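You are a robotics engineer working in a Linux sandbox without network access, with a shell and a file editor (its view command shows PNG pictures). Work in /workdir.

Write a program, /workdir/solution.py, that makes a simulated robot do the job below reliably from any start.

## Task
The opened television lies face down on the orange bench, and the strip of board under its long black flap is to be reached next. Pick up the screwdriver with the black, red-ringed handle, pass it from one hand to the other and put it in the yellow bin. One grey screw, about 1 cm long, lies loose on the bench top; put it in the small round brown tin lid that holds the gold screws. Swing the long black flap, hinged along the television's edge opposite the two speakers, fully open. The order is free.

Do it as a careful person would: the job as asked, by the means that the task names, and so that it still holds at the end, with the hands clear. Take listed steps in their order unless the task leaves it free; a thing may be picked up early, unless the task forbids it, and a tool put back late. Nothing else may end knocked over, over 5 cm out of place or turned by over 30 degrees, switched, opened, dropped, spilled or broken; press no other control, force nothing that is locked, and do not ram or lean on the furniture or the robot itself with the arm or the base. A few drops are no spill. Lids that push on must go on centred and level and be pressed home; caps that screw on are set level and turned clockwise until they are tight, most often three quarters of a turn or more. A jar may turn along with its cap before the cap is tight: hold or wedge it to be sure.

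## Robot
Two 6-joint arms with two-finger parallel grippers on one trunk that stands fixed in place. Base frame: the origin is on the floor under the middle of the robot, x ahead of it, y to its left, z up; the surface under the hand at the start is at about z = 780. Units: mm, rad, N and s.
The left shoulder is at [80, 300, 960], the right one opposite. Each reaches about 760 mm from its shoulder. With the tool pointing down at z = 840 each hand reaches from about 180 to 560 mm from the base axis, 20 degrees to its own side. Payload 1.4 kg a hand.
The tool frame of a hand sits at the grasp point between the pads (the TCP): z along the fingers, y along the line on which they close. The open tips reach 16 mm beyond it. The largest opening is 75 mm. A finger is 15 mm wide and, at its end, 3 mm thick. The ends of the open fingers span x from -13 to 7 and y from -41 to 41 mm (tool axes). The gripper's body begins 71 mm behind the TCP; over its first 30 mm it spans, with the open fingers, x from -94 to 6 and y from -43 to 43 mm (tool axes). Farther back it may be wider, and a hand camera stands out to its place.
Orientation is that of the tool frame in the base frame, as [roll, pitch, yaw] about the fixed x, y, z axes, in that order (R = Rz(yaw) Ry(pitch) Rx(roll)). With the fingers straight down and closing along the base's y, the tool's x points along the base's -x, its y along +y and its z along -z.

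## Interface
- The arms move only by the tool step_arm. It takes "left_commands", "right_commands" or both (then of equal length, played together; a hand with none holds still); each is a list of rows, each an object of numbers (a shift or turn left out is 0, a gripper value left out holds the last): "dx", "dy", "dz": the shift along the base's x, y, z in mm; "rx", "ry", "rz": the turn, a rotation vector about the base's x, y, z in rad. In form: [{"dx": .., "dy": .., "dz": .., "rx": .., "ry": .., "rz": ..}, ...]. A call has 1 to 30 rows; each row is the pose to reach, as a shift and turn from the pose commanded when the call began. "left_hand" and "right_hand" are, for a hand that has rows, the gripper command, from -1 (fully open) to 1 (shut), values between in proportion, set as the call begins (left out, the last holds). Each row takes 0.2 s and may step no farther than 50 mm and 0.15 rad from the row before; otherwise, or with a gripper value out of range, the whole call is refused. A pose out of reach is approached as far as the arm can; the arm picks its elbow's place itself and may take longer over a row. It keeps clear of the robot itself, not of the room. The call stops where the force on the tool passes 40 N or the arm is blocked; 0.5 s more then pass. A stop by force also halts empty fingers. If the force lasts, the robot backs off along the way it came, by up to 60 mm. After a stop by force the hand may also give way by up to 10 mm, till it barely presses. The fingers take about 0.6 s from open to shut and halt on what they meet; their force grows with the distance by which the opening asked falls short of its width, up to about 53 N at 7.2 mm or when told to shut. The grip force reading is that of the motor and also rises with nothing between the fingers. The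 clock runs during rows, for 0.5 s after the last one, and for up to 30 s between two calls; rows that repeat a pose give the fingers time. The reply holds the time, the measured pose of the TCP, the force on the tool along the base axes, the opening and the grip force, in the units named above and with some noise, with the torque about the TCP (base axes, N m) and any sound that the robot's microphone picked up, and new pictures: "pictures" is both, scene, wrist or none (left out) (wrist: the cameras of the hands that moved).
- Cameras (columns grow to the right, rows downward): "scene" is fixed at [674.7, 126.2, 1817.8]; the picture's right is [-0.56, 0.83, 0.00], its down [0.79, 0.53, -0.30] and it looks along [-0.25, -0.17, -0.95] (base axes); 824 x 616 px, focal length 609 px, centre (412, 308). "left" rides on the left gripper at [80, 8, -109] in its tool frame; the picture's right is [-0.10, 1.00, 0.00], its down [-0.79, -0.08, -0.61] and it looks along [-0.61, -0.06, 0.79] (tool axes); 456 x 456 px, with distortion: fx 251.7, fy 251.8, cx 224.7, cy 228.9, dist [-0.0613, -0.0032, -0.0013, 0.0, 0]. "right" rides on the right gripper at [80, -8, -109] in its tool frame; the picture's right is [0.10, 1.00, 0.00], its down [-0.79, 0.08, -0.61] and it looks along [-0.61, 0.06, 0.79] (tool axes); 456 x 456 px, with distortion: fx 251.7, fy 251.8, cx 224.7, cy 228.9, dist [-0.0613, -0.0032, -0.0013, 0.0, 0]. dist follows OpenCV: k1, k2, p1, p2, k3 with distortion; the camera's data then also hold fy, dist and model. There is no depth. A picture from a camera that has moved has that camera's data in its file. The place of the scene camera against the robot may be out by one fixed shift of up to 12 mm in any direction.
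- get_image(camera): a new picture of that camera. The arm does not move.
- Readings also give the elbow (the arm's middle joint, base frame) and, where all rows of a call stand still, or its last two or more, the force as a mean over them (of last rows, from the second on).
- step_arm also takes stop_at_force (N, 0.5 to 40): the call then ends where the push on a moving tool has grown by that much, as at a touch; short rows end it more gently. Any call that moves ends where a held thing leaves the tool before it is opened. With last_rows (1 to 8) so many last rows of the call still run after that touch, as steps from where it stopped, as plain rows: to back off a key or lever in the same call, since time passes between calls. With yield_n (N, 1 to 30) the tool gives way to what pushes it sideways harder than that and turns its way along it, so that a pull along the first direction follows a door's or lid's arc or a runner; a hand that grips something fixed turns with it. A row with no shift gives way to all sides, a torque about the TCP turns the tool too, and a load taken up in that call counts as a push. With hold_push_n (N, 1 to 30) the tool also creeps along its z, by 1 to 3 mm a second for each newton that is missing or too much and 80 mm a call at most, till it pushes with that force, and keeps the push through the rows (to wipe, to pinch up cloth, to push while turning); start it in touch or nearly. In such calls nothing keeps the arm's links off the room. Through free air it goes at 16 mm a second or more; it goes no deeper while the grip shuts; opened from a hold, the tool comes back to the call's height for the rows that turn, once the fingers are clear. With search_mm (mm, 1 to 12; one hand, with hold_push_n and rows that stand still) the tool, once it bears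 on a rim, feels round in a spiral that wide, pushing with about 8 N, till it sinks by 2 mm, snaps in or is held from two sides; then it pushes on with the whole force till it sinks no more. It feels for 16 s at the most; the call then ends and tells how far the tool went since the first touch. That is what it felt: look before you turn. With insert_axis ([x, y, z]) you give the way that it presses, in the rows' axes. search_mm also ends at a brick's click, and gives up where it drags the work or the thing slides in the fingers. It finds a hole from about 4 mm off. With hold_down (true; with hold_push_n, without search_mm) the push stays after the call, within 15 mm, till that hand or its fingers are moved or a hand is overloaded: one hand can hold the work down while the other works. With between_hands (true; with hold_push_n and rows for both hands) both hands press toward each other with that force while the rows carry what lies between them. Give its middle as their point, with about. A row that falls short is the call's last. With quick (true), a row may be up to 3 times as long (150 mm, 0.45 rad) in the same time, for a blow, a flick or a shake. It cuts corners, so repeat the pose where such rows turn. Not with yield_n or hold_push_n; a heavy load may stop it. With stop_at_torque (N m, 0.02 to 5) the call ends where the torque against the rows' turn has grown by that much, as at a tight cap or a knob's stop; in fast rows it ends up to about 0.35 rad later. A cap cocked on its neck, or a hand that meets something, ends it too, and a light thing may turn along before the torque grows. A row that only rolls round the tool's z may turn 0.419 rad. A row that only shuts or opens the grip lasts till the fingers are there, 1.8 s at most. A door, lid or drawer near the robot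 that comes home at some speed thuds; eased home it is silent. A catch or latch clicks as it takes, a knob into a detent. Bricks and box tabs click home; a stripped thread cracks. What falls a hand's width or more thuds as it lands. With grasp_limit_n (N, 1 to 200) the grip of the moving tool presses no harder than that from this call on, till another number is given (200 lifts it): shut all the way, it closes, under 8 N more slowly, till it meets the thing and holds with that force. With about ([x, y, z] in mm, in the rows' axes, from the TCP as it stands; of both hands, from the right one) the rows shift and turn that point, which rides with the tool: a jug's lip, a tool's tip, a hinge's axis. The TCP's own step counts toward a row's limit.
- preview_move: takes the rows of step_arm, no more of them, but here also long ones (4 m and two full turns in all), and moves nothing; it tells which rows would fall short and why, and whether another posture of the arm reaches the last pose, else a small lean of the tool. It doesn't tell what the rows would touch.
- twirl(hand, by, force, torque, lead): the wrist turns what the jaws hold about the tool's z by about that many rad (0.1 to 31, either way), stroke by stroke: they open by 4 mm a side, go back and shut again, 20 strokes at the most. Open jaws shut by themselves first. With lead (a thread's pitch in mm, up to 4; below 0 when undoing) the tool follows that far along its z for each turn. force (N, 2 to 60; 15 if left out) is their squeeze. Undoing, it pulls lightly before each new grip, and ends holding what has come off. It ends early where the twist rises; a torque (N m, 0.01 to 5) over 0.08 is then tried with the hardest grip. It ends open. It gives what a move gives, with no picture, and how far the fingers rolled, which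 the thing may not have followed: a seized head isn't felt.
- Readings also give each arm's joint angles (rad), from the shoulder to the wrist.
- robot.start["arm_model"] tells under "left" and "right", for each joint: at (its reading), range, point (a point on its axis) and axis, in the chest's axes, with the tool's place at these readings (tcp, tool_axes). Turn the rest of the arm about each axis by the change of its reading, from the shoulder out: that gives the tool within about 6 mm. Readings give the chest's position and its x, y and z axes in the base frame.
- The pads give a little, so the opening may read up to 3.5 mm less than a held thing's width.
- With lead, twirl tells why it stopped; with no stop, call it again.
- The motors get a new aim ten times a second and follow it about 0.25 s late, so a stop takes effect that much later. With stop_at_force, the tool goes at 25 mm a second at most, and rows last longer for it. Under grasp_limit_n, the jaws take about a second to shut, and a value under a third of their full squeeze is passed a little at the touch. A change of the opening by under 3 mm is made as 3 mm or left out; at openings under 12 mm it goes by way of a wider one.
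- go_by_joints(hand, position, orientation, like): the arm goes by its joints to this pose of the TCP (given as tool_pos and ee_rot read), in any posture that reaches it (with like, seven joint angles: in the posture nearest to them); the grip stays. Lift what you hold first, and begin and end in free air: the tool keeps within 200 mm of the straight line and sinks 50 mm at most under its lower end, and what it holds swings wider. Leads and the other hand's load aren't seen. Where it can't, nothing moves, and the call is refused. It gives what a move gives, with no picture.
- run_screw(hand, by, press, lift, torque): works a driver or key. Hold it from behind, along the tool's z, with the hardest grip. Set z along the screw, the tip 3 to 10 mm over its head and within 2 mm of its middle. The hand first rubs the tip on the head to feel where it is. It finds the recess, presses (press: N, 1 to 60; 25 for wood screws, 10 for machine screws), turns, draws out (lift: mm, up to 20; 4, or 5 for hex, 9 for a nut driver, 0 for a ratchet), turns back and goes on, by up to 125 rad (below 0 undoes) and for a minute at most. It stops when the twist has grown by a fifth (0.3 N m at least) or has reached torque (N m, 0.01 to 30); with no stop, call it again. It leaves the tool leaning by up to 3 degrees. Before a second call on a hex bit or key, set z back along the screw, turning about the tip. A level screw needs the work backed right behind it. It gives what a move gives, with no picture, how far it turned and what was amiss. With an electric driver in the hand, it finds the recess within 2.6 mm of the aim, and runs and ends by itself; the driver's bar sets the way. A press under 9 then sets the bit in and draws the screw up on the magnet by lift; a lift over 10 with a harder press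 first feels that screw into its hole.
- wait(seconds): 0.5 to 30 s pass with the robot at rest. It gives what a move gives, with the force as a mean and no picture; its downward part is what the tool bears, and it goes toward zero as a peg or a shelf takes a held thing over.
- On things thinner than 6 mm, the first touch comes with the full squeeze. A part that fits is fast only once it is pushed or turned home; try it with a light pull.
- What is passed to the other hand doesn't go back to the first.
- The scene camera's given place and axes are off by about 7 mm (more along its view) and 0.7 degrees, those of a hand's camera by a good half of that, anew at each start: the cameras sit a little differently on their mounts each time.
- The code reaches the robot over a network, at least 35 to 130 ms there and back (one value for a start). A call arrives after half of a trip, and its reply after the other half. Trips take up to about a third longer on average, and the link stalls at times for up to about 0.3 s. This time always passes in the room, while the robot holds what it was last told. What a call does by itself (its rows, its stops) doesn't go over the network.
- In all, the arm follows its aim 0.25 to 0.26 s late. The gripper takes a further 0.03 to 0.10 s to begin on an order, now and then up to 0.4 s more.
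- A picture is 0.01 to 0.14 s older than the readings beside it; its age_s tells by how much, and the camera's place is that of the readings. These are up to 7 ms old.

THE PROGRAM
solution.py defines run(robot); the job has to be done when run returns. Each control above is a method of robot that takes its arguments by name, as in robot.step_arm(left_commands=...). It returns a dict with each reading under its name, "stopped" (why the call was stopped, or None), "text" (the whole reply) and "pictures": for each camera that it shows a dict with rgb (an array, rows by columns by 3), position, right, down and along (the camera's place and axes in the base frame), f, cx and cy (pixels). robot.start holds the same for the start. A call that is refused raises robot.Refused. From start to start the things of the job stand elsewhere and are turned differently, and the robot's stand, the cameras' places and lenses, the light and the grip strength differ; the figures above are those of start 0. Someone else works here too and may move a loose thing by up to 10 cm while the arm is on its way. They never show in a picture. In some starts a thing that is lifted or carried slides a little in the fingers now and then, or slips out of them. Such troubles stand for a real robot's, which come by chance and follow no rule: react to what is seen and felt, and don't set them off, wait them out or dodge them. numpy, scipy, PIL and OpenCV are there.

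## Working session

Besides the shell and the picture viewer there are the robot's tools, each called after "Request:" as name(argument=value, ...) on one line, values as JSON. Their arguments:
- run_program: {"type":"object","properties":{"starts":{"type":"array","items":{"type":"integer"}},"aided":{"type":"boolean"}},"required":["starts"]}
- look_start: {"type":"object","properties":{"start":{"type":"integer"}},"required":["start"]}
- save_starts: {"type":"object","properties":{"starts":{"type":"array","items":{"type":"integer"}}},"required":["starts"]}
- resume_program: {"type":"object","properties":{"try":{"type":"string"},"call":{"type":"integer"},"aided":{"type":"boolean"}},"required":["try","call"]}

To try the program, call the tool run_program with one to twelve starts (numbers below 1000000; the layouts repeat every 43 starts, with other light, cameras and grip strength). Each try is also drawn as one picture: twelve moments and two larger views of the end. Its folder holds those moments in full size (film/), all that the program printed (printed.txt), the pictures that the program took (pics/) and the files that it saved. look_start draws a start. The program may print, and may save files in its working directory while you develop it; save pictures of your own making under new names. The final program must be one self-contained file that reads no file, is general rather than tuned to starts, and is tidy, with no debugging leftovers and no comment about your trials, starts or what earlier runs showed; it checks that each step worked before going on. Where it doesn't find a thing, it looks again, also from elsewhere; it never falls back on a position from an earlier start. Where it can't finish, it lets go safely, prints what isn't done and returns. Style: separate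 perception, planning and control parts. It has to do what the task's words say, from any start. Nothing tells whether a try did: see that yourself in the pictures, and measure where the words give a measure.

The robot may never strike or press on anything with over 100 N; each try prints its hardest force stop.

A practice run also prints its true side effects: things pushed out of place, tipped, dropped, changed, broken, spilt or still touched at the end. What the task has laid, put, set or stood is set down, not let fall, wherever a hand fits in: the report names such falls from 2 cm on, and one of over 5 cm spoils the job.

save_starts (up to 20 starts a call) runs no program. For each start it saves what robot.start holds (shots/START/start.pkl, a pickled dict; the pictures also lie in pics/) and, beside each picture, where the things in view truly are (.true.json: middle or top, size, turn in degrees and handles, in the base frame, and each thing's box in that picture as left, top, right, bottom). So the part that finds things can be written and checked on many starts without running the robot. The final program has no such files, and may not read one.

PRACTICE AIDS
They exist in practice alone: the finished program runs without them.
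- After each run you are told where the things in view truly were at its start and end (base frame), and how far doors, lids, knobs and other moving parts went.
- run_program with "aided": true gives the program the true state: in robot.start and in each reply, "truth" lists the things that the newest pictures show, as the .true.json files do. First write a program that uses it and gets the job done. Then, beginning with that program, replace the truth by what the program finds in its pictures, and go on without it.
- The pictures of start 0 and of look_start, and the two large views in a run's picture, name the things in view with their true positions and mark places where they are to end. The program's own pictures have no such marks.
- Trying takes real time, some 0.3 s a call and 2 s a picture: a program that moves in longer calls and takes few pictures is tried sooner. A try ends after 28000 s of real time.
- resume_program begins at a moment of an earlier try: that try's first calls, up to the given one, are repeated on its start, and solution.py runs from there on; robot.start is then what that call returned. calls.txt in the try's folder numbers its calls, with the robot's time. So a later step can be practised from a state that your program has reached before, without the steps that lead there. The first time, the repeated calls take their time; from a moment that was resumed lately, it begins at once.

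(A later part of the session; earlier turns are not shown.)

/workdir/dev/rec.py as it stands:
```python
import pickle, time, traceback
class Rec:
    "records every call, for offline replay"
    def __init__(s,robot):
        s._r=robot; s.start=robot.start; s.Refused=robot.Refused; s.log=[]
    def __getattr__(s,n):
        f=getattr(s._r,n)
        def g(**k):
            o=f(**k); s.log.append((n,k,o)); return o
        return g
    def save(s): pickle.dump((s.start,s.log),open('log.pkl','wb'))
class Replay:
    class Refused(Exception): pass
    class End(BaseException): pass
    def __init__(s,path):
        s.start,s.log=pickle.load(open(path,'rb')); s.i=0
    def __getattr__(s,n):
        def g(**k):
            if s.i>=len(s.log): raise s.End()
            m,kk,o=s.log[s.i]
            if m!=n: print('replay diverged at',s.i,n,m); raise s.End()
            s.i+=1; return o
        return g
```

View /workdir/v/m.png

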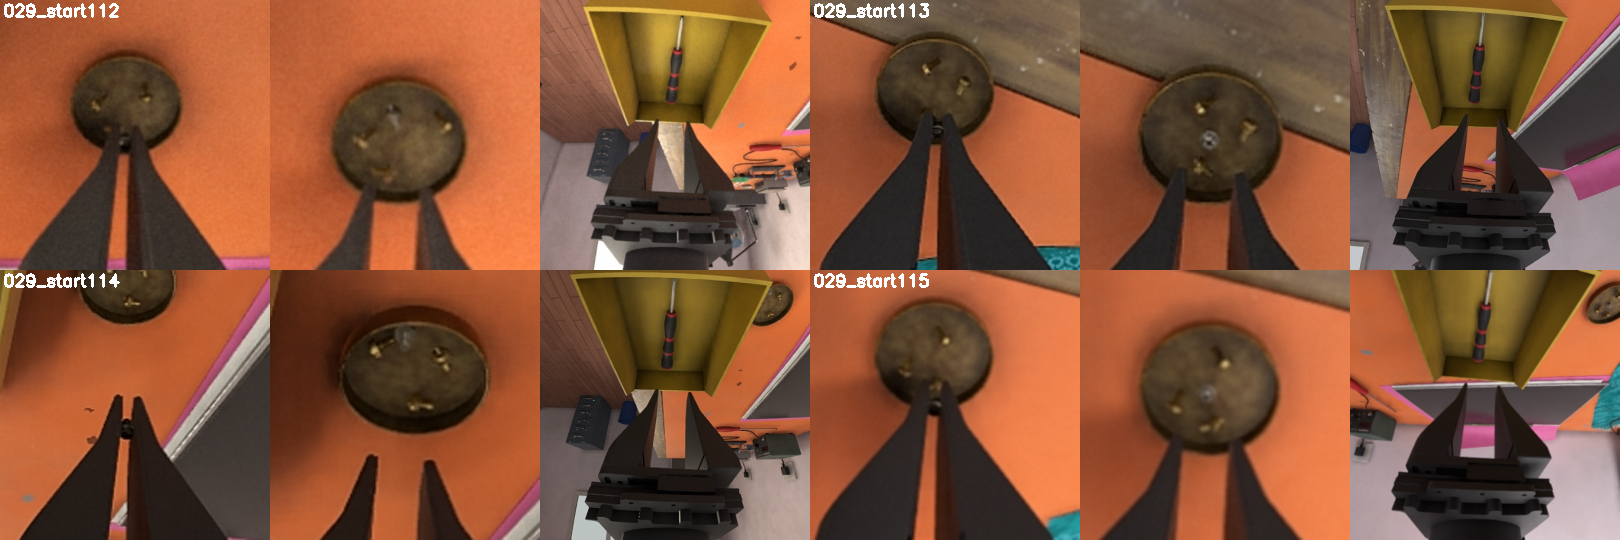

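Request:
run_program(starts=[30,31,32,33,34,35,36,37,38,39])

```text
start 30: the program ran to its end; ended at 1074 s after 530 calls; force stops 1, the hardest at 40 N; side effects: none; picture: runs/030_start30/film.png
truly, at the start (base frame, mm): black cross-head screwdriver middle [437.0, 36.0, 807.0], turned -150.0 degrees; salvage bin middle [422.0, -463.0, 817.0], turned -14.0 degrees; spare screw middle [366.0, -116.0, 784.0], turned -58.0 degrees; tin lid middle [455.0, -205.0, 784.0], turned 153.0 degrees; source board cover middle [638.0, 261.0, 808.0], turned to -0.0 degrees (shut 0.0, open 130.0); speaker lead plug middle [396.0, 285.0, 808.0], turned 170.0 degrees; key lead middle [388.0, 296.0, 802.0]; key lead plug middle [434.0, 289.0, 808.0], turned 169.0 degrees; left speaker lead middle [364.0, 312.0, 806.0]; backlight lead plug middle [455.0, 291.0, 808.0], turned 170.0 degrees; tape over the leads middle [445.0, 320.0, 800.0], its own corners [[410.0, 304.0, 799.0], [484.0, 320.0, 799.0], [481.0, 336.0, 799.0], [406.0, 320.0, 799.0]], 100% lying open; board screw middle [387.0, 238.0, 804.0], turned -85.0 degrees; right speaker lead middle [377.0, 232.0, 803.0]; tape on the bracket middle [350.0, 242.0, 801.0], its own corners [[338.0, 281.0, 801.0], [345.0, 201.0, 801.0], [363.0, 203.0, 801.0], [355.0, 283.0, 801.0]], 100% lying open; left speaker middle [327.0, 354.0, 813.0], turned -85.0 degrees; television bezel middle [483.0, 252.0, 789.0], turned -85.0 degrees
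truly, at the end (base frame, mm): black cross-head screwdriver middle [418.0, -464.0, 790.0], turned 72.0 degrees; salvage bin middle [422.0, -463.0, 817.0], turned -14.0 degrees; tin lid middle [455.0, -205.0, 784.0], turned 153.0 degrees; source board cover middle [672.0, 264.0, 813.0], turned to 130.0 degrees (shut 0.0, open 130.0); left speaker middle [331.0, 356.0, 813.0], turned -85.0 degrees; backlight lead middle [413.0, 418.0, 801.0]; tape on the backlight lead middle [424.0, 451.0, 799.0], its own corners [[392.0, 433.0, 799.0], [461.0, 454.0, 799.0], [456.0, 470.0, 799.0], [387.0, 449.0, 799.0]], 100% lying open; left speaker lead middle [367.0, 314.0, 806.0]; key lead middle [391.0, 298.0, 802.0]; tape over the leads middle [449.0, 322.0, 800.0], its own corners [[413.0, 305.0, 799.0], [488.0, 321.0, 799.0], [485.0, 337.0, 799.0], [410.0, 322.0, 799.0]], 100% lying open; tape on the bracket middle [353.0, 244.0, 801.0], its own corners [[341.0, 283.0, 801.0], [348.0, 203.0, 801.0], [366.0, 205.0, 801.0], [359.0, 285.0, 801.0]], 100% lying open; key lead plug middle [437.0, 290.0, 808.0], turned 168.0 degrees; key and sensor board middle [322.0, 238.0, 795.0], turned -85.0 degrees; right speaker lead middle [380.0, 234.0, 803.0]; television bezel middle [486.0, 253.0, 789.0], turned -85.0 degrees; opened television middle [493.0, 254.0, 801.0], turned -85.0 degrees
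truly, parts that move: source board cover turns from 0 (shut) to 130 (open) degrees: -0 at the start, -0 to 130 on the way, 130 at the end
Trouble: the screw is nowhere to be seen
Trouble: the fingers shut beside the screw
Trouble: the screw is nowhere to be seen
Trouble: the screw is nowhere to be seen
Trouble: the fingers shut beside the screw
Trouble: the screw is not where it was seen
Trouble: the fingers shut beside the screw
Trouble: the screw is nowhere to be seen
Trouble: the fingers shut beside the screw
Trouble: the fingers shut beside the screw
Halted: stopped in row 2 (left hand): the force on the tool passed its limit at 40 N (the readings are from after the stop); the commanded pose is now the measured one
Not done: the grey screw is not in the tin lid.

start 31: the program ran to its end; ended at 333 s after 187 calls; force stops 0; side effects: none; picture: runs/030_start31/film.png
truly, at the start (base frame, mm): black cross-head screwdriver middle [487.0, 86.0, 807.0], turned -150.0 degrees; salvage bin middle [501.0, -374.0, 817.0], turned -63.0 degrees; tin lid middle [602.0, -236.0, 784.0], turned -89.0 degrees; source board cover middle [688.0, 311.0, 808.0], turned to -0.0 degrees (shut 0.0, open 130.0); tape on the bracket middle [400.0, 292.0, 801.0], its own corners [[388.0, 331.0, 801.0], [395.0, 251.0, 801.0], [413.0, 253.0, 801.0], [405.0, 333.0, 801.0]], 100% lying open; right speaker lead middle [427.0, 282.0, 803.0]; board screw middle [437.0, 288.0, 804.0], turned -85.0 degrees; key and sensor board middle [369.0, 286.0, 795.0], turned -85.0 degrees; speaker lead plug middle [446.0, 335.0, 808.0], turned 170.0 degrees; left speaker lead middle [414.0, 362.0, 806.0]; key lead middle [438.0, 346.0, 802.0]; key lead plug middle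 [484.0, 339.0, 808.0], turned 169.0 degrees; left speaker middle [377.0, 404.0, 813.0], turned -85.0 degrees; board screw middle [445.0, 203.0, 804.0], turned -85.0 degrees; main board middle [511.0, 253.0, 812.0], turned 170.0 degrees; backlight lead plug middle [505.0, 341.0, 808.0], turned 170.0 degrees
truly, at the end (base frame, mm): black cross-head screwdriver middle [501.0, -375.0, 790.0], turned -154.0 degrees; salvage bin middle [501.0, -374.0, 817.0], turned -63.0 degrees; tin lid middle [602.0, -236.0, 784.0], turned -89.0 degrees; source board cover middle [721.0, 314.0, 813.0], turned to 130.0 degrees (shut 0.0, open 130.0); left speaker middle [380.0, 405.0, 813.0], turned -85.0 degrees; left speaker lead middle [416.0, 363.0, 806.0]; backlight lead middle [462.0, 468.0, 801.0]; tape on the backlight lead middle [472.0, 501.0, 799.0], its own corners [[441.0, 482.0, 799.0], [509.0, 504.0, 799.0], [504.0, 520.0, 799.0], [436.0, 498.0, 799.0]], 100% lying open; key lead middle [440.0, 348.0, 802.0]; key and sensor board middle [371.0, 287.0, 795.0], turned -85.0 degrees; tape on the bracket middle [402.0, 293.0, 801.0], its own corners [[390.0, 332.0, 801.0], [397.0, 253.0, 801.0], [415.0, 254.0, 801.0], [408.0, 334.0, 801.0]], 100% lying open; right speaker lead middle [429.0, 284.0, 803.0]; key lead plug middle [486.0, 340.0, 808.0], turned 168.0 degrees; tape over the leads middle [498.0, 371.0, 800.0], its own corners [[462.0, 355.0, 799.0], [537.0, 370.0, 799.0], [533.0, 387.0, 799.0], [459.0, 371.0, 799.0]], 100% lying open; television bezel middle [535.0, 303.0, 789.0], turned -85.0 degrees; main board middle [513.0, 254.0, 812.0], turned 169.0 degrees
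truly, parts that move: source board cover turns from 0 (shut) to 130 (open) degrees: -0 at the start, -0 to 130 on the way, 130 at the end
Done.

start 32: the program ran to its end; ended at 302 s after 185 calls; force stops 0; side effects: none; picture: runs/030_start32/film.png
truly, at the start (base frame, mm): black cross-head screwdriver middle [437.0, 36.0, 807.0], turned -150.0 degrees; salvage bin middle [421.0, -372.0, 817.0], turned 164.0 degrees; spare screw middle [498.0, -109.0, 784.0], turned 170.0 degrees; tin lid middle [487.0, -179.0, 784.0], turned -179.0 degrees; source board cover middle [638.0, 261.0, 808.0], turned to -0.0 degrees (shut 0.0, open 130.0); speaker lead plug middle [396.0, 285.0, 808.0], turned 170.0 degrees; key lead middle [388.0, 296.0, 802.0]; key lead plug middle [434.0, 289.0, 808.0], turned 169.0 degrees; left speaker lead middle [364.0, 312.0, 806.0]; backlight lead plug middle [455.0, 291.0, 808.0], turned 170.0 degrees; tape over the leads middle [445.0, 320.0, 800.0], its own corners [[410.0, 304.0, 799.0], [484.0, 320.0, 799.0], [481.0, 336.0, 799.0], [406.0, 320.0, 799.0]], 100% lying open; board screw middle [387.0, 238.0, 804.0], turned -85.0 degrees; right speaker lead middle [377.0, 232.0, 803.0]; tape on the bracket middle [350.0, 242.0, 801.0], its own corners [[338.0, 281.0, 801.0], [345.0, 201.0, 801.0], [363.0, 203.0, 801.0], [355.0, 283.0, 801.0]], 100% lying open; left speaker middle [327.0, 354.0, 813.0], turned -85.0 degrees; television bezel middle [483.0, 252.0, 789.0], turned -85.0 degrees
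truly, at the end (base frame, mm): black cross-head screwdriver middle [425.0, -373.0, 790.0], turned -106.0 degrees; salvage bin middle [418.0, -371.0, 817.0], turned 164.0 degrees; tin lid middle [487.0, -179.0, 784.0], turned -179.0 degrees; source board cover middle [671.0, 265.0, 813.0], turned to 130.0 degrees (shut 0.0, open 130.0); left speaker middle [330.0, 355.0, 813.0], turned -85.0 degrees; backlight lead middle [412.0, 418.0, 801.0]; tape on the backlight lead middle [422.0, 451.0, 799.0], its own corners [[391.0, 432.0, 799.0], [459.0, 454.0, 799.0], [454.0, 470.0, 799.0], [385.0, 448.0, 799.0]], 100% lying open; left speaker lead middle [366.0, 313.0, 806.0]; key lead middle [390.0, 297.0, 802.0]; tape over the leads middle [447.0, 321.0, 800.0], its own corners [[412.0, 305.0, 799.0], [486.0, 320.0, 799.0], [483.0, 337.0, 799.0], [408.0, 321.0, 799.0]], 100% lying open; tape on the bracket middle [352.0, 243.0, 801.0], its own corners [[340.0, 282.0, 801.0], [347.0, 202.0, 801.0], [365.0, 204.0, 801.0], [357.0, 284.0, 801.0]], 100% lying open; key and sensor board middle [321.0, 237.0, 795.0], turned -85.0 degrees; right speaker lead middle [379.0, 233.0, 803.0]; television bezel middle [485.0, 253.0, 789.0], turned -85.0 degrees; opened television middle [492.0, 254.0, 801.0], turned -85.0 degrees; main board middle [463.0, 204.0, 812.0], turned 169.0 degrees
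truly, parts that move: source board cover turns from 0 (shut) to 130 (open) degrees: -0 at the start, -0 to 130 on the way, 130 at the end
Done.

start 33: the program ran to its end; ended at 607 s after 341 calls; force stops 0; side effects: none; picture: runs/030_start33/film.png
truly, at the start (base frame, mm): black cross-head screwdriver middle [437.0, 36.0, 807.0], turned -150.0 degrees; salvage bin middle [458.0, -408.0, 817.0], turned 16.0 degrees; spare screw middle [360.0, -115.0, 784.0], turned -124.0 degrees; tin lid middle [425.0, -187.0, 784.0], turned -74.0 degrees; source board cover middle [638.0, 261.0, 808.0], turned to -0.0 degrees (shut 0.0, open 130.0); speaker lead plug middle [396.0, 285.0, 808.0], turned 170.0 degrees; key lead middle [388.0, 296.0, 802.0]; key lead plug middle [434.0, 289.0, 808.0], turned 169.0 degrees; left speaker lead middle [364.0, 312.0, 806.0]; backlight lead plug middle [455.0, 291.0, 808.0], turned 170.0 degrees; tape over the leads middle [445.0, 320.0, 800.0], its own corners [[410.0, 304.0, 799.0], [484.0, 320.0, 799.0], [481.0, 336.0, 799.0], [406.0, 320.0, 799.0]], 100% lying open; board screw middle [387.0, 238.0, 804.0], turned -85.0 degrees; right speaker lead middle [377.0, 232.0, 803.0]; tape on the bracket middle [350.0, 242.0, 801.0], its own corners [[338.0, 281.0, 801.0], [345.0, 201.0, 801.0], [363.0, 203.0, 801.0], [355.0, 283.0, 801.0]], 100% lying open; left speaker middle [327.0, 354.0, 813.0], turned -85.0 degrees; television bezel middle [483.0, 252.0, 789.0], turned -85.0 degrees
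truly, at the end (base frame, mm): black cross-head screwdriver middle [441.0, -313.0, 790.0], turned 106.0 degrees; salvage bin middle [438.0, -315.0, 817.0], turned 17.0 degrees; tin lid middle [425.0, -187.0, 784.0], turned -74.0 degrees; source board cover middle [670.0, 265.0, 813.0], turned to 130.0 degrees (shut 0.0, open 130.0); left speaker middle [329.0, 355.0, 813.0], turned -85.0 degrees; backlight lead middle [410.0, 417.0, 801.0]; tape on the backlight lead middle [421.0, 450.0, 799.0], its own corners [[389.0, 432.0, 799.0], [458.0, 453.0, 799.0], [452.0, 469.0, 799.0], [384.0, 448.0, 799.0]], 100% lying open; left speaker lead middle [365.0, 313.0, 806.0]; key lead middle [389.0, 297.0, 802.0]; tape over the leads middle [446.0, 321.0, 800.0], its own corners [[411.0, 304.0, 799.0], [485.0, 320.0, 799.0], [482.0, 337.0, 799.0], [407.0, 321.0, 799.0]], 100% lying open; tape on the bracket middle [351.0, 243.0, 801.0], its own corners [[338.0, 282.0, 801.0], [346.0, 202.0, 801.0], [364.0, 204.0, 801.0], [356.0, 283.0, 801.0]], 100% lying open; key and sensor board middle [320.0, 237.0, 795.0], turned -85.0 degrees; right speaker lead middle [377.0, 233.0, 803.0]; television bezel middle [484.0, 253.0, 789.0], turned -85.0 degrees; opened television middle [491.0, 253.0, 801.0], turned -85.0 degrees; main board middle [462.0, 204.0, 812.0], turned 170.0 degrees
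truly, parts that move: source board cover turns from 0 (shut) to 130 (open) degrees: -0 at the start, -0 to 130 on the way, 130 at the end
Trouble: the screw is nowhere to be seen
Trouble: the fingers shut beside the screw
Trouble: the fingers shut beside the screw
Halted: stopped in row 6 (left hand): the held thing left the tool; the commanded pose is now the measured one
Done.

start 34: the program ran to its end; ended at 292 s after 182 calls; force stops 0; side effects: none; picture: runs/030_start34/film.png
truly, at the start (base frame, mm): black cross-head screwdriver middle [387.0, 36.0, 807.0], turned -150.0 degrees; salvage bin middle [429.0, -368.0, 817.0], turned 64.0 degrees; spare screw middle [462.0, -152.0, 784.0], turned -81.0 degrees; tin lid middle [457.0, -228.0, 784.0], turned -104.0 degrees; source board cover middle [588.0, 261.0, 808.0], turned to -0.0 degrees (shut 0.0, open 130.0); backlight lead plug middle [405.0, 291.0, 808.0], turned 170.0 degrees; key lead plug middle [384.0, 289.0, 808.0], turned 169.0 degrees; tape over the leads middle [395.0, 320.0, 800.0], its own corners [[360.0, 304.0, 799.0], [434.0, 320.0, 799.0], [431.0, 336.0, 799.0], [356.0, 320.0, 799.0]], 100% lying open; speaker lead plug middle [346.0, 285.0, 808.0], turned 170.0 degrees; key lead middle [338.0, 296.0, 802.0]; board screw middle [456.0, 255.0, 805.0], turned -85.0 degrees; opened television middle [440.0, 253.0, 801.0], turned -85.0 degrees; television bezel middle [433.0, 252.0, 789.0], turned -85.0 degrees; left speaker lead middle [314.0, 312.0, 806.0]; board screw middle [337.0, 238.0, 804.0], turned -85.0 degrees; right speaker lead middle [327.0, 232.0, 803.0]
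truly, at the end (base frame, mm): black cross-head screwdriver middle [432.0, -375.0, 790.0], turned 152.0 degrees; salvage bin middle [429.0, -368.0, 817.0], turned 64.0 degrees; spare screw middle [454.0, -233.0, 786.0], turned 9.0 degrees; tin lid middle [457.0, -229.0, 784.0], turned -104.0 degrees; source board cover middle [620.0, 264.0, 813.0], turned to 130.0 degrees (shut 0.0, open 130.0); left speaker middle [279.0, 355.0, 813.0], turned -85.0 degrees; backlight lead middle [361.0, 417.0, 801.0]; tape on the backlight lead middle [371.0, 451.0, 799.0], its own corners [[340.0, 432.0, 799.0], [408.0, 453.0, 799.0], [403.0, 469.0, 799.0], [335.0, 448.0, 799.0]], 100% lying open; left speaker lead middle [315.0, 313.0, 806.0]; key lead middle [339.0, 297.0, 802.0]; speaker lead plug middle [347.0, 285.0, 808.0], turned 169.0 degrees; tape over the leads middle [396.0, 321.0, 800.0], its own corners [[361.0, 304.0, 799.0], [435.0, 320.0, 799.0], [432.0, 337.0, 799.0], [358.0, 321.0, 799.0]], 100% lying open; key lead plug middle [385.0, 289.0, 808.0], turned 168.0 degrees; backlight lead plug middle [406.0, 291.0, 808.0], turned 169.0 degrees; tape on the bracket middle [301.0, 243.0, 801.0], its own corners [[289.0, 282.0, 801.0], [296.0, 202.0, 801.0], [314.0, 204.0, 801.0], [307.0, 284.0, 801.0]], 100% lying open; key and sensor board middle [270.0, 237.0, 795.0], turned -85.0 degrees
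truly, parts that move: source board cover turns from 0 (shut) to 130 (open) degrees: -0 at the start, -0 to 130 on the way, 130 at the end
Done.

start 35: the program ran to its end; ended at 394 s after 229 calls; force stops 0; side effects: none; picture: runs/030_start35/film.png
truly, at the start (base frame, mm): black cross-head screwdriver middle [437.0, 36.0, 807.0], turned -150.0 degrees; salvage bin middle [464.0, -408.0, 817.0], turned -172.0 degrees; spare screw middle [410.0, -210.0, 784.0], turned 165.0 degrees; tin lid middle [555.0, -267.0, 784.0], turned 100.0 degrees; source board cover middle [638.0, 261.0, 808.0], turned to -0.0 degrees (shut 0.0, open 130.0); speaker lead plug middle [396.0, 285.0, 808.0], turned 170.0 degrees; key lead middle [388.0, 296.0, 802.0]; key lead plug middle [434.0, 289.0, 808.0], turned 169.0 degrees; left speaker lead middle [364.0, 312.0, 806.0]; backlight lead plug middle [455.0, 291.0, 808.0], turned 170.0 degrees; tape over the leads middle [445.0, 320.0, 800.0], its own corners [[410.0, 304.0, 799.0], [484.0, 320.0, 799.0], [481.0, 336.0, 799.0], [406.0, 320.0, 799.0]], 100% lying open; board screw middle [387.0, 238.0, 804.0], turned -85.0 degrees; right speaker lead middle [377.0, 232.0, 803.0]; tape on the bracket middle [350.0, 242.0, 801.0], its own corners [[338.0, 281.0, 801.0], [345.0, 201.0, 801.0], [363.0, 203.0, 801.0], [355.0, 283.0, 801.0]], 100% lying open; left speaker middle [327.0, 354.0, 813.0], turned -85.0 degrees; television bezel middle [483.0, 252.0, 789.0], turned -85.0 degrees
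truly, at the end (base frame, mm): black cross-head screwdriver middle [464.0, -417.0, 790.0], turned 95.0 degrees; salvage bin middle [463.0, -408.0, 817.0], turned -172.0 degrees; tin lid middle [555.0, -267.0, 784.0], turned 100.0 degrees; source board cover middle [673.0, 265.0, 813.0], turned to 130.0 degrees (shut 0.0, open 130.0); left speaker middle [332.0, 356.0, 813.0], turned -85.0 degrees; backlight lead middle [414.0, 418.0, 801.0]; tape on the backlight lead middle [425.0, 452.0, 799.0], its own corners [[393.0, 433.0, 799.0], [461.0, 454.0, 799.0], [456.0, 470.0, 799.0], [388.0, 449.0, 799.0]], 100% lying open; left speaker lead middle [368.0, 314.0, 806.0]; key lead middle [392.0, 298.0, 802.0]; tape over the leads middle [450.0, 322.0, 800.0], its own corners [[414.0, 305.0, 799.0], [489.0, 321.0, 799.0], [486.0, 338.0, 799.0], [411.0, 322.0, 799.0]], 100% lying open; tape on the bracket middle [354.0, 244.0, 801.0], its own corners [[342.0, 283.0, 801.0], [349.0, 203.0, 801.0], [367.0, 205.0, 801.0], [360.0, 285.0, 801.0]], 100% lying open; key and sensor board middle [323.0, 238.0, 795.0], turned -85.0 degrees; right speaker lead middle [380.0, 234.0, 803.0]; television bezel middle [487.0, 253.0, 789.0], turned -85.0 degrees; opened television middle [494.0, 254.0, 801.0], turned -85.0 degrees; main board middle [465.0, 205.0, 812.0], turned 169.0 degrees
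truly, parts that move: source board cover turns from 0 (shut) to 130 (open) degrees: -0 at the start, -0 to 130 on the way, 130 at the end
Trouble: the screw is nowhere to be seen
Done.

start 36: the program ran to its end; ended at 313 s after 189 calls; force stops 0; side effects: none; picture: runs/030_start36/film.png
truly, at the start (base frame, mm): black cross-head screwdriver middle [437.0, -14.0, 807.0], turned -150.0 degrees; salvage bin middle [431.0, -409.0, 817.0], turned -104.0 degrees; spare screw middle [428.0, -259.0, 784.0], turned 103.0 degrees; tin lid middle [494.0, -277.0, 784.0], turned 102.0 degrees; source board cover middle [638.0, 211.0, 808.0], turned to -0.0 degrees (shut 0.0, open 130.0); left speaker lead middle [364.0, 262.0, 806.0]; key lead middle [388.0, 246.0, 802.0]; speaker lead plug middle [396.0, 235.0, 808.0], turned 170.0 degrees; tape over the leads middle [445.0, 270.0, 800.0], its own corners [[410.0, 254.0, 799.0], [484.0, 270.0, 799.0], [481.0, 286.0, 799.0], [406.0, 270.0, 799.0]], 100% lying open; key lead plug middle [434.0, 239.0, 808.0], turned 169.0 degrees; left speaker middle [327.0, 304.0, 813.0], turned -85.0 degrees; backlight lead middle [409.0, 367.0, 801.0]; backlight lead plug middle [455.0, 241.0, 808.0], turned 170.0 degrees; tape on the backlight lead middle [420.0, 400.0, 799.0], its own corners [[388.0, 381.0, 799.0], [456.0, 403.0, 799.0], [451.0, 419.0, 799.0], [383.0, 397.0, 799.0]], 100% lying open; board screw middle [387.0, 188.0, 804.0], turned -85.0 degrees; spare screw middle [488.0, -268.0, 786.0], turned -123.0 degrees
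truly, at the end (base frame, mm): black cross-head screwdriver middle [435.0, -412.0, 790.0], turned 166.0 degrees; salvage bin middle [432.0, -409.0, 817.0], turned -104.0 degrees; tin lid middle [494.0, -275.0, 784.0], turned 103.0 degrees; source board cover middle [674.0, 215.0, 813.0], turned to 130.0 degrees (shut 0.0, open 130.0); left speaker middle [334.0, 307.0, 813.0], turned -85.0 degrees; tape on the backlight lead middle [427.0, 403.0, 799.0], its own corners [[395.0, 384.0, 799.0], [463.0, 405.0, 799.0], [458.0, 422.0, 799.0], [390.0, 401.0, 799.0]], 100% lying open; backlight lead middle [416.0, 370.0, 801.0]; left speaker lead middle [369.0, 265.0, 806.0]; key lead middle [393.0, 250.0, 802.0]; speaker lead plug middle [402.0, 238.0, 808.0], turned 168.0 degrees; tape over the leads middle [451.0, 273.0, 800.0], its own corners [[416.0, 257.0, 799.0], [490.0, 272.0, 799.0], [487.0, 289.0, 799.0], [412.0, 273.0, 799.0]], 100% lying open; key lead plug middle [440.0, 241.0, 808.0], turned 168.0 degrees; tape on the bracket middle [356.0, 196.0, 801.0], its own corners [[343.0, 235.0, 801.0], [350.0, 155.0, 801.0], [368.0, 156.0, 801.0], [361.0, 236.0, 801.0]], 100% lying open; backlight lead plug middle [461.0, 243.0, 809.0], turned 168.0 degrees; key and sensor board middle [324.0, 190.0, 795.0], turned -85.0 degrees; shielded inverter board middle [416.0, 651.0, 727.0], turned 178.0 degrees
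truly, parts that move: source board cover turns from 0 (shut) to 130 (open) degrees: -0 at the start, -0 to 130 on the way, 130 at the end
Done.

start 37: the program ran to its end; ended at 435 s after 231 calls; force stops 0; side effects: none; picture: runs/030_start37/film.png
truly, at the start (base frame, mm): black cross-head screwdriver middle [487.0, 36.0, 807.0], turned -150.0 degrees; salvage bin middle [463.0, -396.0, 817.0], turned -179.0 degrees; spare screw middle [430.0, -171.0, 784.0], turned -146.0 degrees; tin lid middle [614.0, -219.0, 784.0], turned 141.0 degrees; source board cover middle [688.0, 261.0, 808.0], turned to -0.0 degrees (shut 0.0, open 130.0); left speaker lead middle [414.0, 312.0, 806.0]; key lead middle [438.0, 296.0, 802.0]; speaker lead plug middle [446.0, 285.0, 808.0], turned 170.0 degrees; left speaker middle [377.0, 354.0, 813.0], turned -85.0 degrees; tape on the bracket middle [400.0, 242.0, 801.0], its own corners [[388.0, 281.0, 801.0], [395.0, 201.0, 801.0], [413.0, 203.0, 801.0], [405.0, 283.0, 801.0]], 100% lying open; right speaker lead middle [427.0, 232.0, 803.0]; key and sensor board middle [369.0, 236.0, 795.0], turned -85.0 degrees; key lead plug middle [484.0, 289.0, 808.0], turned 169.0 degrees; tape over the leads middle [495.0, 320.0, 800.0], its own corners [[460.0, 304.0, 799.0], [534.0, 320.0, 799.0], [531.0, 336.0, 799.0], [456.0, 320.0, 799.0]], 100% lying open; backlight lead plug middle [505.0, 291.0, 808.0], turned 170.0 degrees; backlight lead middle [459.0, 417.0, 801.0]
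truly, at the end (base frame, mm): black cross-head screwdriver middle [519.0, 5.0, 807.0], turned -156.0 degrees; salvage bin middle [463.0, -396.0, 817.0], turned -179.0 degrees; tin lid middle [614.0, -219.0, 784.0], turned 141.0 degrees; source board cover middle [720.0, 264.0, 813.0], turned to 130.0 degrees (shut 0.0, open 130.0); left speaker middle [378.0, 354.0, 813.0], turned -85.0 degrees; backlight lead middle [460.0, 417.0, 801.0]; tape on the backlight lead middle [470.0, 450.0, 799.0], its own corners [[439.0, 431.0, 799.0], [507.0, 453.0, 799.0], [502.0, 469.0, 799.0], [434.0, 448.0, 799.0]], 100% lying open; left speaker lead middle [414.0, 312.0, 806.0]; key lead middle [438.0, 297.0, 802.0]; key and sensor board middle [370.0, 236.0, 795.0], turned -85.0 degrees; tape on the bracket middle [401.0, 243.0, 801.0], its own corners [[388.0, 281.0, 801.0], [396.0, 202.0, 801.0], [414.0, 203.0, 801.0], [406.0, 283.0, 801.0]], 100% lying open; tape over the leads middle [496.0, 321.0, 800.0], its own corners [[461.0, 304.0, 799.0], [535.0, 320.0, 799.0], [532.0, 337.0, 799.0], [457.0, 320.0, 799.0]], 100% lying open; right speaker lead middle [427.0, 233.0, 803.0]; television bezel middle [534.0, 253.0, 789.0], turned -85.0 degrees; opened television middle [541.0, 253.0, 801.0], turned -85.0 degrees; main board middle [511.0, 204.0, 812.0], turned 169.0 degrees
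truly, parts that move: source board cover turns from 0 (shut) to 130 (open) degrees: -0 at the start, -0 to 130 on the way, 130 at the end
Trouble: the right hand does not see the screwdriver in the left
Trouble: the right hand does not see the screwdriver in the left
Trouble: the right hand does not see the screwdriver in the left
Trouble: the right hand does not see the screwdriver in the left
Trouble: the right hand does not see the screwdriver in the left
Trouble: the right hand does not see the screwdriver in the left
Trouble: the right hand does not see the screwdriver in the left
Trouble: the right hand does not see the screwdriver in the left
Trouble: the left hand has no clear way to [493.   9. 821.]
Not done: the screwdriver is not in the yellow bin.

start 38: the program ran to its end; ended at 308 s after 189 calls; force stops 0; side effects: none; picture: runs/030_start38/film.png
truly, at the start (base frame, mm): black cross-head screwdriver middle [437.0, -14.0, 807.0], turned -150.0 degrees; salvage bin middle [514.0, -416.0, 817.0], turned 93.0 degrees; spare screw middle [398.0, -119.0, 784.0], turned -19.0 degrees; tin lid middle [530.0, -289.0, 784.0], turned -115.0 degrees; source board cover middle [638.0, 211.0, 808.0], turned to -0.0 degrees (shut 0.0, open 130.0); left speaker lead middle [364.0, 262.0, 806.0]; key lead middle [388.0, 246.0, 802.0]; speaker lead plug middle [396.0, 235.0, 808.0], turned 170.0 degrees; left speaker middle [327.0, 304.0, 813.0], turned -85.0 degrees; tape over the leads middle [445.0, 270.0, 800.0], its own corners [[410.0, 254.0, 799.0], [484.0, 270.0, 799.0], [481.0, 286.0, 799.0], [406.0, 270.0, 799.0]], 100% lying open; key lead plug middle [434.0, 239.0, 808.0], turned 169.0 degrees; backlight lead middle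 [409.0, 367.0, 801.0]; backlight lead plug middle [455.0, 241.0, 808.0], turned 170.0 degrees; tape on the backlight lead middle [420.0, 400.0, 799.0], its own corners [[388.0, 381.0, 799.0], [456.0, 403.0, 799.0], [451.0, 419.0, 799.0], [383.0, 397.0, 799.0]], 100% lying open; board screw middle [387.0, 188.0, 804.0], turned -85.0 degrees; tape on the bracket middle [350.0, 192.0, 801.0], its own corners [[338.0, 231.0, 801.0], [345.0, 151.0, 801.0], [363.0, 153.0, 801.0], [355.0, 233.0, 801.0]], 100% lying open
truly, at the end (base frame, mm): black cross-head screwdriver middle [516.0, -416.0, 790.0], turned -180.0 degrees; salvage bin middle [515.0, -414.0, 817.0], turned 93.0 degrees; tin lid middle [530.0, -289.0, 784.0], turned -115.0 degrees; source board cover middle [669.0, 214.0, 813.0], turned to 130.0 degrees (shut 0.0, open 130.0); left speaker middle [328.0, 304.0, 813.0], turned -85.0 degrees; tape on the backlight lead middle [420.0, 400.0, 799.0], its own corners [[389.0, 381.0, 799.0], [457.0, 403.0, 799.0], [452.0, 419.0, 799.0], [384.0, 398.0, 799.0]], 100% lying open; backlight lead middle [410.0, 367.0, 801.0]; left speaker lead middle [364.0, 262.0, 806.0]; key lead middle [388.0, 247.0, 802.0]; tape over the leads middle [446.0, 271.0, 800.0], its own corners [[411.0, 254.0, 799.0], [485.0, 270.0, 799.0], [482.0, 287.0, 799.0], [407.0, 270.0, 799.0]], 100% lying open; key lead plug middle [435.0, 239.0, 808.0], turned 168.0 degrees; tape on the bracket middle [351.0, 193.0, 801.0], its own corners [[338.0, 231.0, 801.0], [346.0, 152.0, 801.0], [364.0, 153.0, 801.0], [356.0, 233.0, 801.0]], 100% lying open; key and sensor board middle [319.0, 186.0, 795.0], turned -85.0 degrees; shielded inverter board middle [416.0, 651.0, 727.0], turned 178.0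 degrees; yellow wire middle [424.0, 641.0, 712.0]; right speaker lead middle [377.0, 183.0, 803.0]
truly, parts that move: source board cover turns from 0 (shut) to 130 (open) degrees: -0 at the start, -0 to 130 on the way, 130 at the end
Done.

start 39: the program ran to its end; ended at 306 s after 190 calls; force stops 1, the hardest at 40 N; side effects: none; picture: runs/030_start39/film.png
truly, at the start (base frame, mm): black cross-head screwdriver middle [437.0, 136.0, 807.0], turned -150.0 degrees; salvage bin middle [435.0, -347.0, 817.0], turned 57.0 degrees; spare screw middle [455.0, -97.0, 784.0], turned -53.0 degrees; tin lid middle [563.0, -113.0, 784.0], turned 105.0 degrees; source board cover middle [638.0, 361.0, 808.0], turned to -0.0 degrees (shut 0.0, open 130.0); board screw middle [387.0, 338.0, 804.0], turned -85.0 degrees; right speaker lead middle [377.0, 332.0, 803.0]; main board middle [461.0, 303.0, 812.0], turned 170.0 degrees; board screw middle [395.0, 253.0, 804.0], turned -85.0 degrees; tape on the bracket middle [350.0, 342.0, 801.0], its own corners [[338.0, 381.0, 801.0], [345.0, 301.0, 801.0], [363.0, 303.0, 801.0], [355.0, 383.0, 801.0]], 100% lying open; speaker lead plug middle [396.0, 385.0, 808.0], turned 170.0 degrees; key lead plug middle [434.0, 389.0, 808.0], turned 169.0 degrees; key and sensor board middle [319.0, 336.0, 795.0], turned -85.0 degrees; key lead middle [388.0, 396.0, 802.0]; right speaker middle [351.0, 207.0, 813.0], turned -85.0 degrees; backlight lead plug middle [455.0, 391.0, 808.0], turned 170.0 degrees
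truly, at the end (base frame, mm): black cross-head screwdriver middle [434.0, -344.0, 790.0], turned 146.0 degrees; salvage bin middle [435.0, -347.0, 817.0], turned 57.0 degrees; tin lid middle [563.0, -113.0, 784.0], turned 105.0 degrees; source board cover middle [671.0, 365.0, 813.0], turned to 130.0 degrees (shut 0.0, open 130.0); left speaker middle [330.0, 456.0, 813.0], turned -85.0 degrees; left speaker lead middle [366.0, 413.0, 806.0]; key lead middle [390.0, 398.0, 802.0]; backlight lead middle [412.0, 518.0, 801.0]; key and sensor board middle [321.0, 338.0, 795.0], turned -85.0 degrees; tape on the bracket middle [353.0, 344.0, 801.0], its own corners [[340.0, 383.0, 801.0], [347.0, 303.0, 801.0], [365.0, 305.0, 801.0], [358.0, 384.0, 801.0]], 100% lying open; tape on the backlight lead middle [423.0, 551.0, 799.0], its own corners [[391.0, 533.0, 799.0], [460.0, 554.0, 799.0], [455.0, 570.0, 799.0], [386.0, 549.0, 799.0]], 100% lying open; right speaker lead middle [379.0, 334.0, 803.0]; tape over the leads middle [448.0, 422.0, 800.0], its own corners [[413.0, 405.0, 799.0], [487.0, 421.0, 799.0], [484.0, 437.0, 799.0], [409.0, 422.0, 799.0]], 100% lying open; main board middle [463.0, 305.0, 812.0], turned 170.0 degrees; television bezel middle [485.0, 353.0, 789.0], turned -85.0 degrees; opened television middle [493.0, 354.0, 801.0], turned -85.0 degrees
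truly, parts that move: source board cover turns from 0 (shut) to 130 (open) degrees: -0 at the start, -0 to 130 on the way, 130 at the end
Halted: stopped in row 2 (left hand): the force on the tool passed its limit at 40 N (the readings are from after the stop); the commanded pose is now the measured one
Done.
```

```bash
cd /workdir && for s in 30 33 35 37; do echo == $s; ls runs/030_start$s/pics/*.png | xargs -n1 basename | sed 's/.png//; s/_right/r/; s/_left/l/; s/_scene/S/' | tr '\n' ' '; echo; done; cat dev/x3.py; cat dev/x5.py | head -60
```

```text
== 30
000l 000r 000S 006S 008l 011l 013l 016l 021r 023r 026r 028r 031S 034r 036r 039r 041r 044r 046r 049r 051r 052S 055r 057r 060r 062r 065r 067r 069r 072r 074r 076r 079r 081r 083r 086r 090r 092r 093S 096r 098r 102S 104r 106r 124r 127r 129r 131r 133r 135r 138r 140r 141S 143r 145r 148r 150r 152r 155r 157r 159r 161r 163r 166r 168r 170r 172r 174r 177r 178S 180r 182r 185r 187r 189r 191r 194r 196r 198r 200r 202r 204r 205S 207r 209r 212r 214r 218S 220r 222r 238r 240r 242r 244r 246r 249r 251r 253r 255r 257r 259r 261r 262S 264r 266r 268r 270r 274S 276r 280r 282r 284r 286r 288r 291r 293r 295r 296S 298r 300r 302r 304r 307r 309r 312S 314r 316r 331r 334r 336r 338r 340r 342r 344r 346r 348r 350r 354r 356r 357S 359r 361r 363r 365r 367r 369r 372r 374r 376r 378r 379S 381r 383r 385r 387r 389r 392r 394r 396r 399S 401r 403r 417r 419r 421r 424r 426r 428r 430r 432r 434r 436r 438r 440r 441S 443r 445r 448S 450r 452r 467S 469l 472l 474l 482l 485l 489r 491r 494r 500r 501S 505r 506r 507S 520r 522S 524l 526l 530l 539l 544l 573l 
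== 33
000l 000r 000S 006S 008l 011l 013l 016l 021r 023r 027r 030r 033S 036r 038r 041r 043r 046r 048r 051r 053r 054S 057r 059r 062r 064r 067r 069r 072r 074r 077r 079r 082r 084r 088r 090r 091S 094r 096r 100S 102r 104r 125r 127r 129r 131r 134r 136r 138r 140r 141S 143r 145r 148r 150r 154S 156r 158r 174r 177r 179r 181r 183r 185r 187r 190r 192r 195r 197r 199r 200S 202r 204r 207r 209r 212S 214r 216r 229S 231S 232r 234r 242r 245r 248r 250S 252l 255l 257l 271S 273l 276l 278l 287l 290l 294r 296r 298r 304r 305S 309r 310r 311S 325r 327S 329l 331l 335l 346l 351l 378l 
== 35
000l 000r 000S 006S 008l 011l 014l 017l 022r 025r 028r 030r 033S 036r 038r 041r 043r 046r 048r 051r 053r 054S 057r 059r 062r 064r 067r 069r 072r 074r 077r 079r 081r 084r 086r 088r 091r 093r 094S 096r 099r 103S 105r 107r 121S 124S 125r 127r 136r 139r 142S 144l 148l 150l 159l 162l 167r 169r 171r 179r 180S 184r 185r 186S 200r 202S 204l 206l 211l 220l 226l 259l 
== 37
000l 000r 000S 006S 008l 011l 013l 016l 021r 023r 026r 028r 031S 034r 036r 039r 041r 044r 046r 049r 051r 052S 055r 057r 062S 064r 066r 078S 081S 082r 084r 093r 097S 099l 103l 105l 117l 120l 125r 131l 134r 139l 143r 147l 151r 155l 159r 163l 167r 171l 175r 179l 183r 214S 216l 218l 222l 231l 236l 266l 


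import sys; sys.path.insert(0,'/workdir/dev')
from rec import Rec
np.set_printoptions(precision=1,suppress=True,linewidth=200,legacy='1.25')
work=run
def run(robot):
    global note
    r=Rec(robot); f=open('notes.txt','w')
    def note(*a): print(len(r.log),*a,file=f,flush=True)
    import builtins
    global print
    def print(*a,**k):
        if 'file' in k: builtins.print(*a,**k)
        else: builtins.print(len(r.log),*a); builtins.print(len(r.log),*a,file=f)
    try: work(r)
    finally:
        r.save(); f.close()


import sys,fcntl,resource; sys.path.insert(0,'/workdir/dev')
from rec import Rec
from dataclasses import replace
np.set_printoptions(precision=1,suppress=True,linewidth=200,legacy='1.25')
work=run
def pop():
    with open('/workdir/dev/queue.txt','r+') as q:
        fcntl.flock(q,fcntl.LOCK_EX); L=q.read().split('\n'); q.seek(0); q.truncate(); q.write('\n'.join(L[1:])); return L[0].split()
def run(robot):
    global note
    r=Rec(robot); f=open('notes.txt','w')
    def note(*a): print(len(r.log),*a,file=f,flush=True)
    import builtins
    global print
    def print(*a,**k):
        if 'file' in k: builtins.print(*a,**k)
        else:
            u=resource.getrusage(0); a=a+(f'[{u.ru_maxrss/1e3:.0f}MB {u.ru_utime:.0f}s]',)
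            builtins.print(len(r.log),*a); builtins.print(len(r.log),*a,file=f,flush=True)
    # practice of the recovery: wrong beliefs stand in for moved things
    todo={w.split(':')[0]:[float(x) for x in w.split(':')[1].split(',')] for w in pop()}; note('scenario',todo)
    search0,put0,locate0,nudge0=ScrewStep.search,ScrewStep.put,ScrewdriverStep.locate,Arm.nudge
    def search(s):
        b=search0(s)
        if todo.get('fail',[0])[0]>0: todo['fail'][0]-=1; raise Trouble('practice')
        if 'speck' in todo: return replace(b,place=b.place+np.r_[todo.pop('speck'),0])
        return b
    def put(s):
        if 'lid' in todo: s.layout.lid=s.layout.lid+np.r_[todo.pop('lid'),0]
        return put0(s)
    def locate(s,arm):
        p=locate0(s,arm)
        return p.shifted(np.r_[todo.pop('sd'),0]) if 'sd' in todo else p
    sweep0=FlapStep.sweep
    def sweep(s):
        if 'flap' in todo:
            n=[todo.pop('flap')[0]]
            def nudge(a,shift):
                n[0]-=1
                if n[0]<0: Arm.nudge=nudge0; raise Halted('practice')
                return nudge0(a,shift)
            Arm.nudge=nudge
        return sweep0(s)
    ScrewStep.search,ScrewStep.put,ScrewdriverStep.locate,FlapStep.sweep=search,put,locate,sweep
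    try: work(r)
    finally:
        r.save(); f.close()
```

View /workdir/runs/030_start30/film.png

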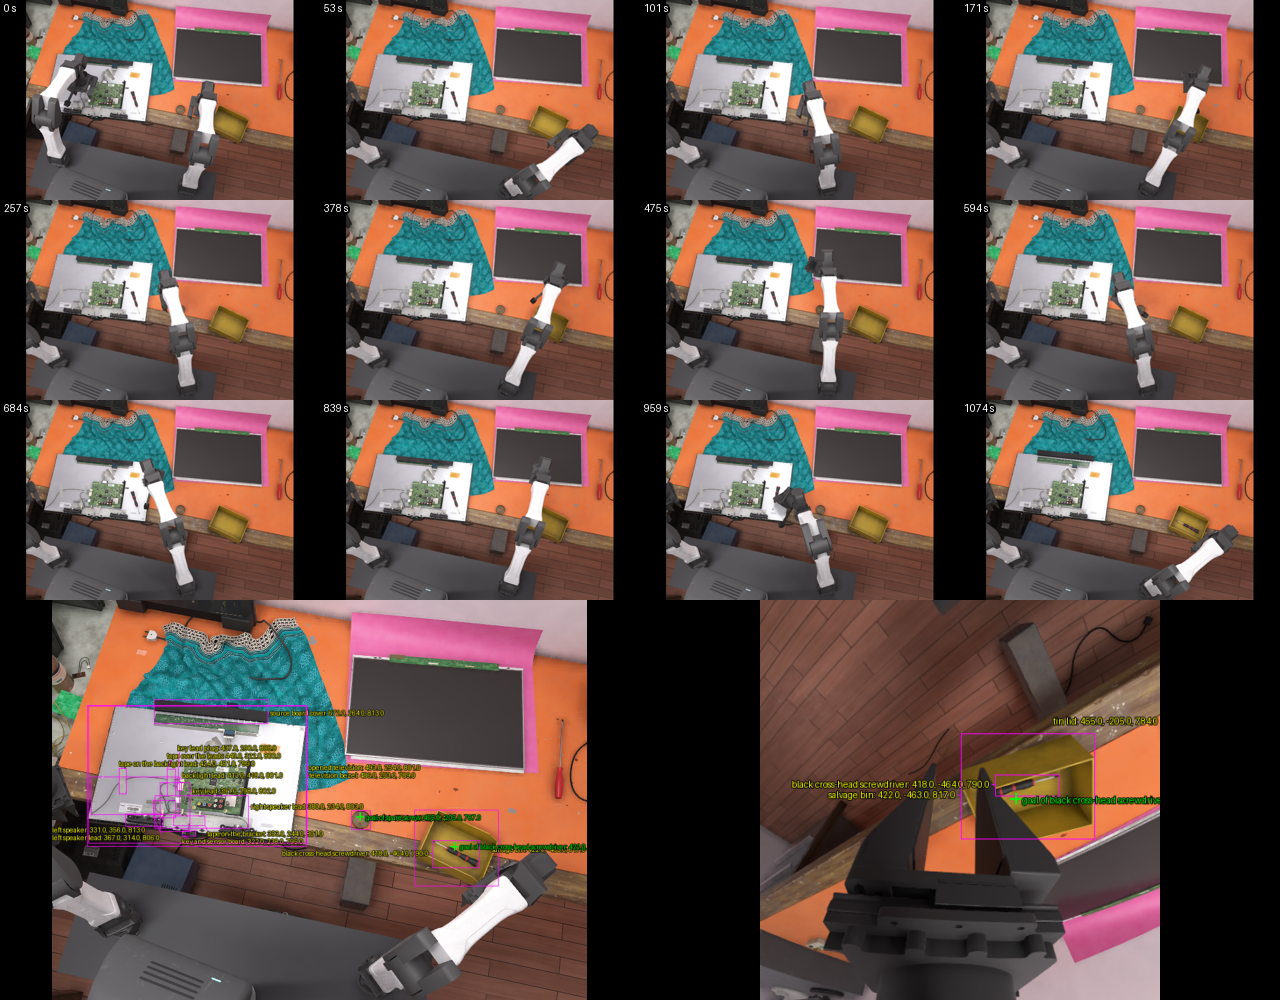

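```bash
cd /workdir && python3 - <<'E'
import cv2,numpy as np
def t(r,n):
    im=cv2.imread(f'runs/030_start{r}/pics/{n}.png'); cv2.putText(im,f'{r} {n}',(3,16),0,.55,(255,255,255),2); return im
cv2.imwrite('v/m.png',np.vstack([np.hstack([t(37,n) for n in ('117_left','120_left','125_right')]),np.hstack([t(37,'134_right'),t(37,'183_right'),t(38,sorted(f[:-4] for f in __import__('os').listdir('runs/030_start38/pics') if f.endswith('right.png') and int(f[:3])>108)[0])])]))
E
```

```text
(no output)
```

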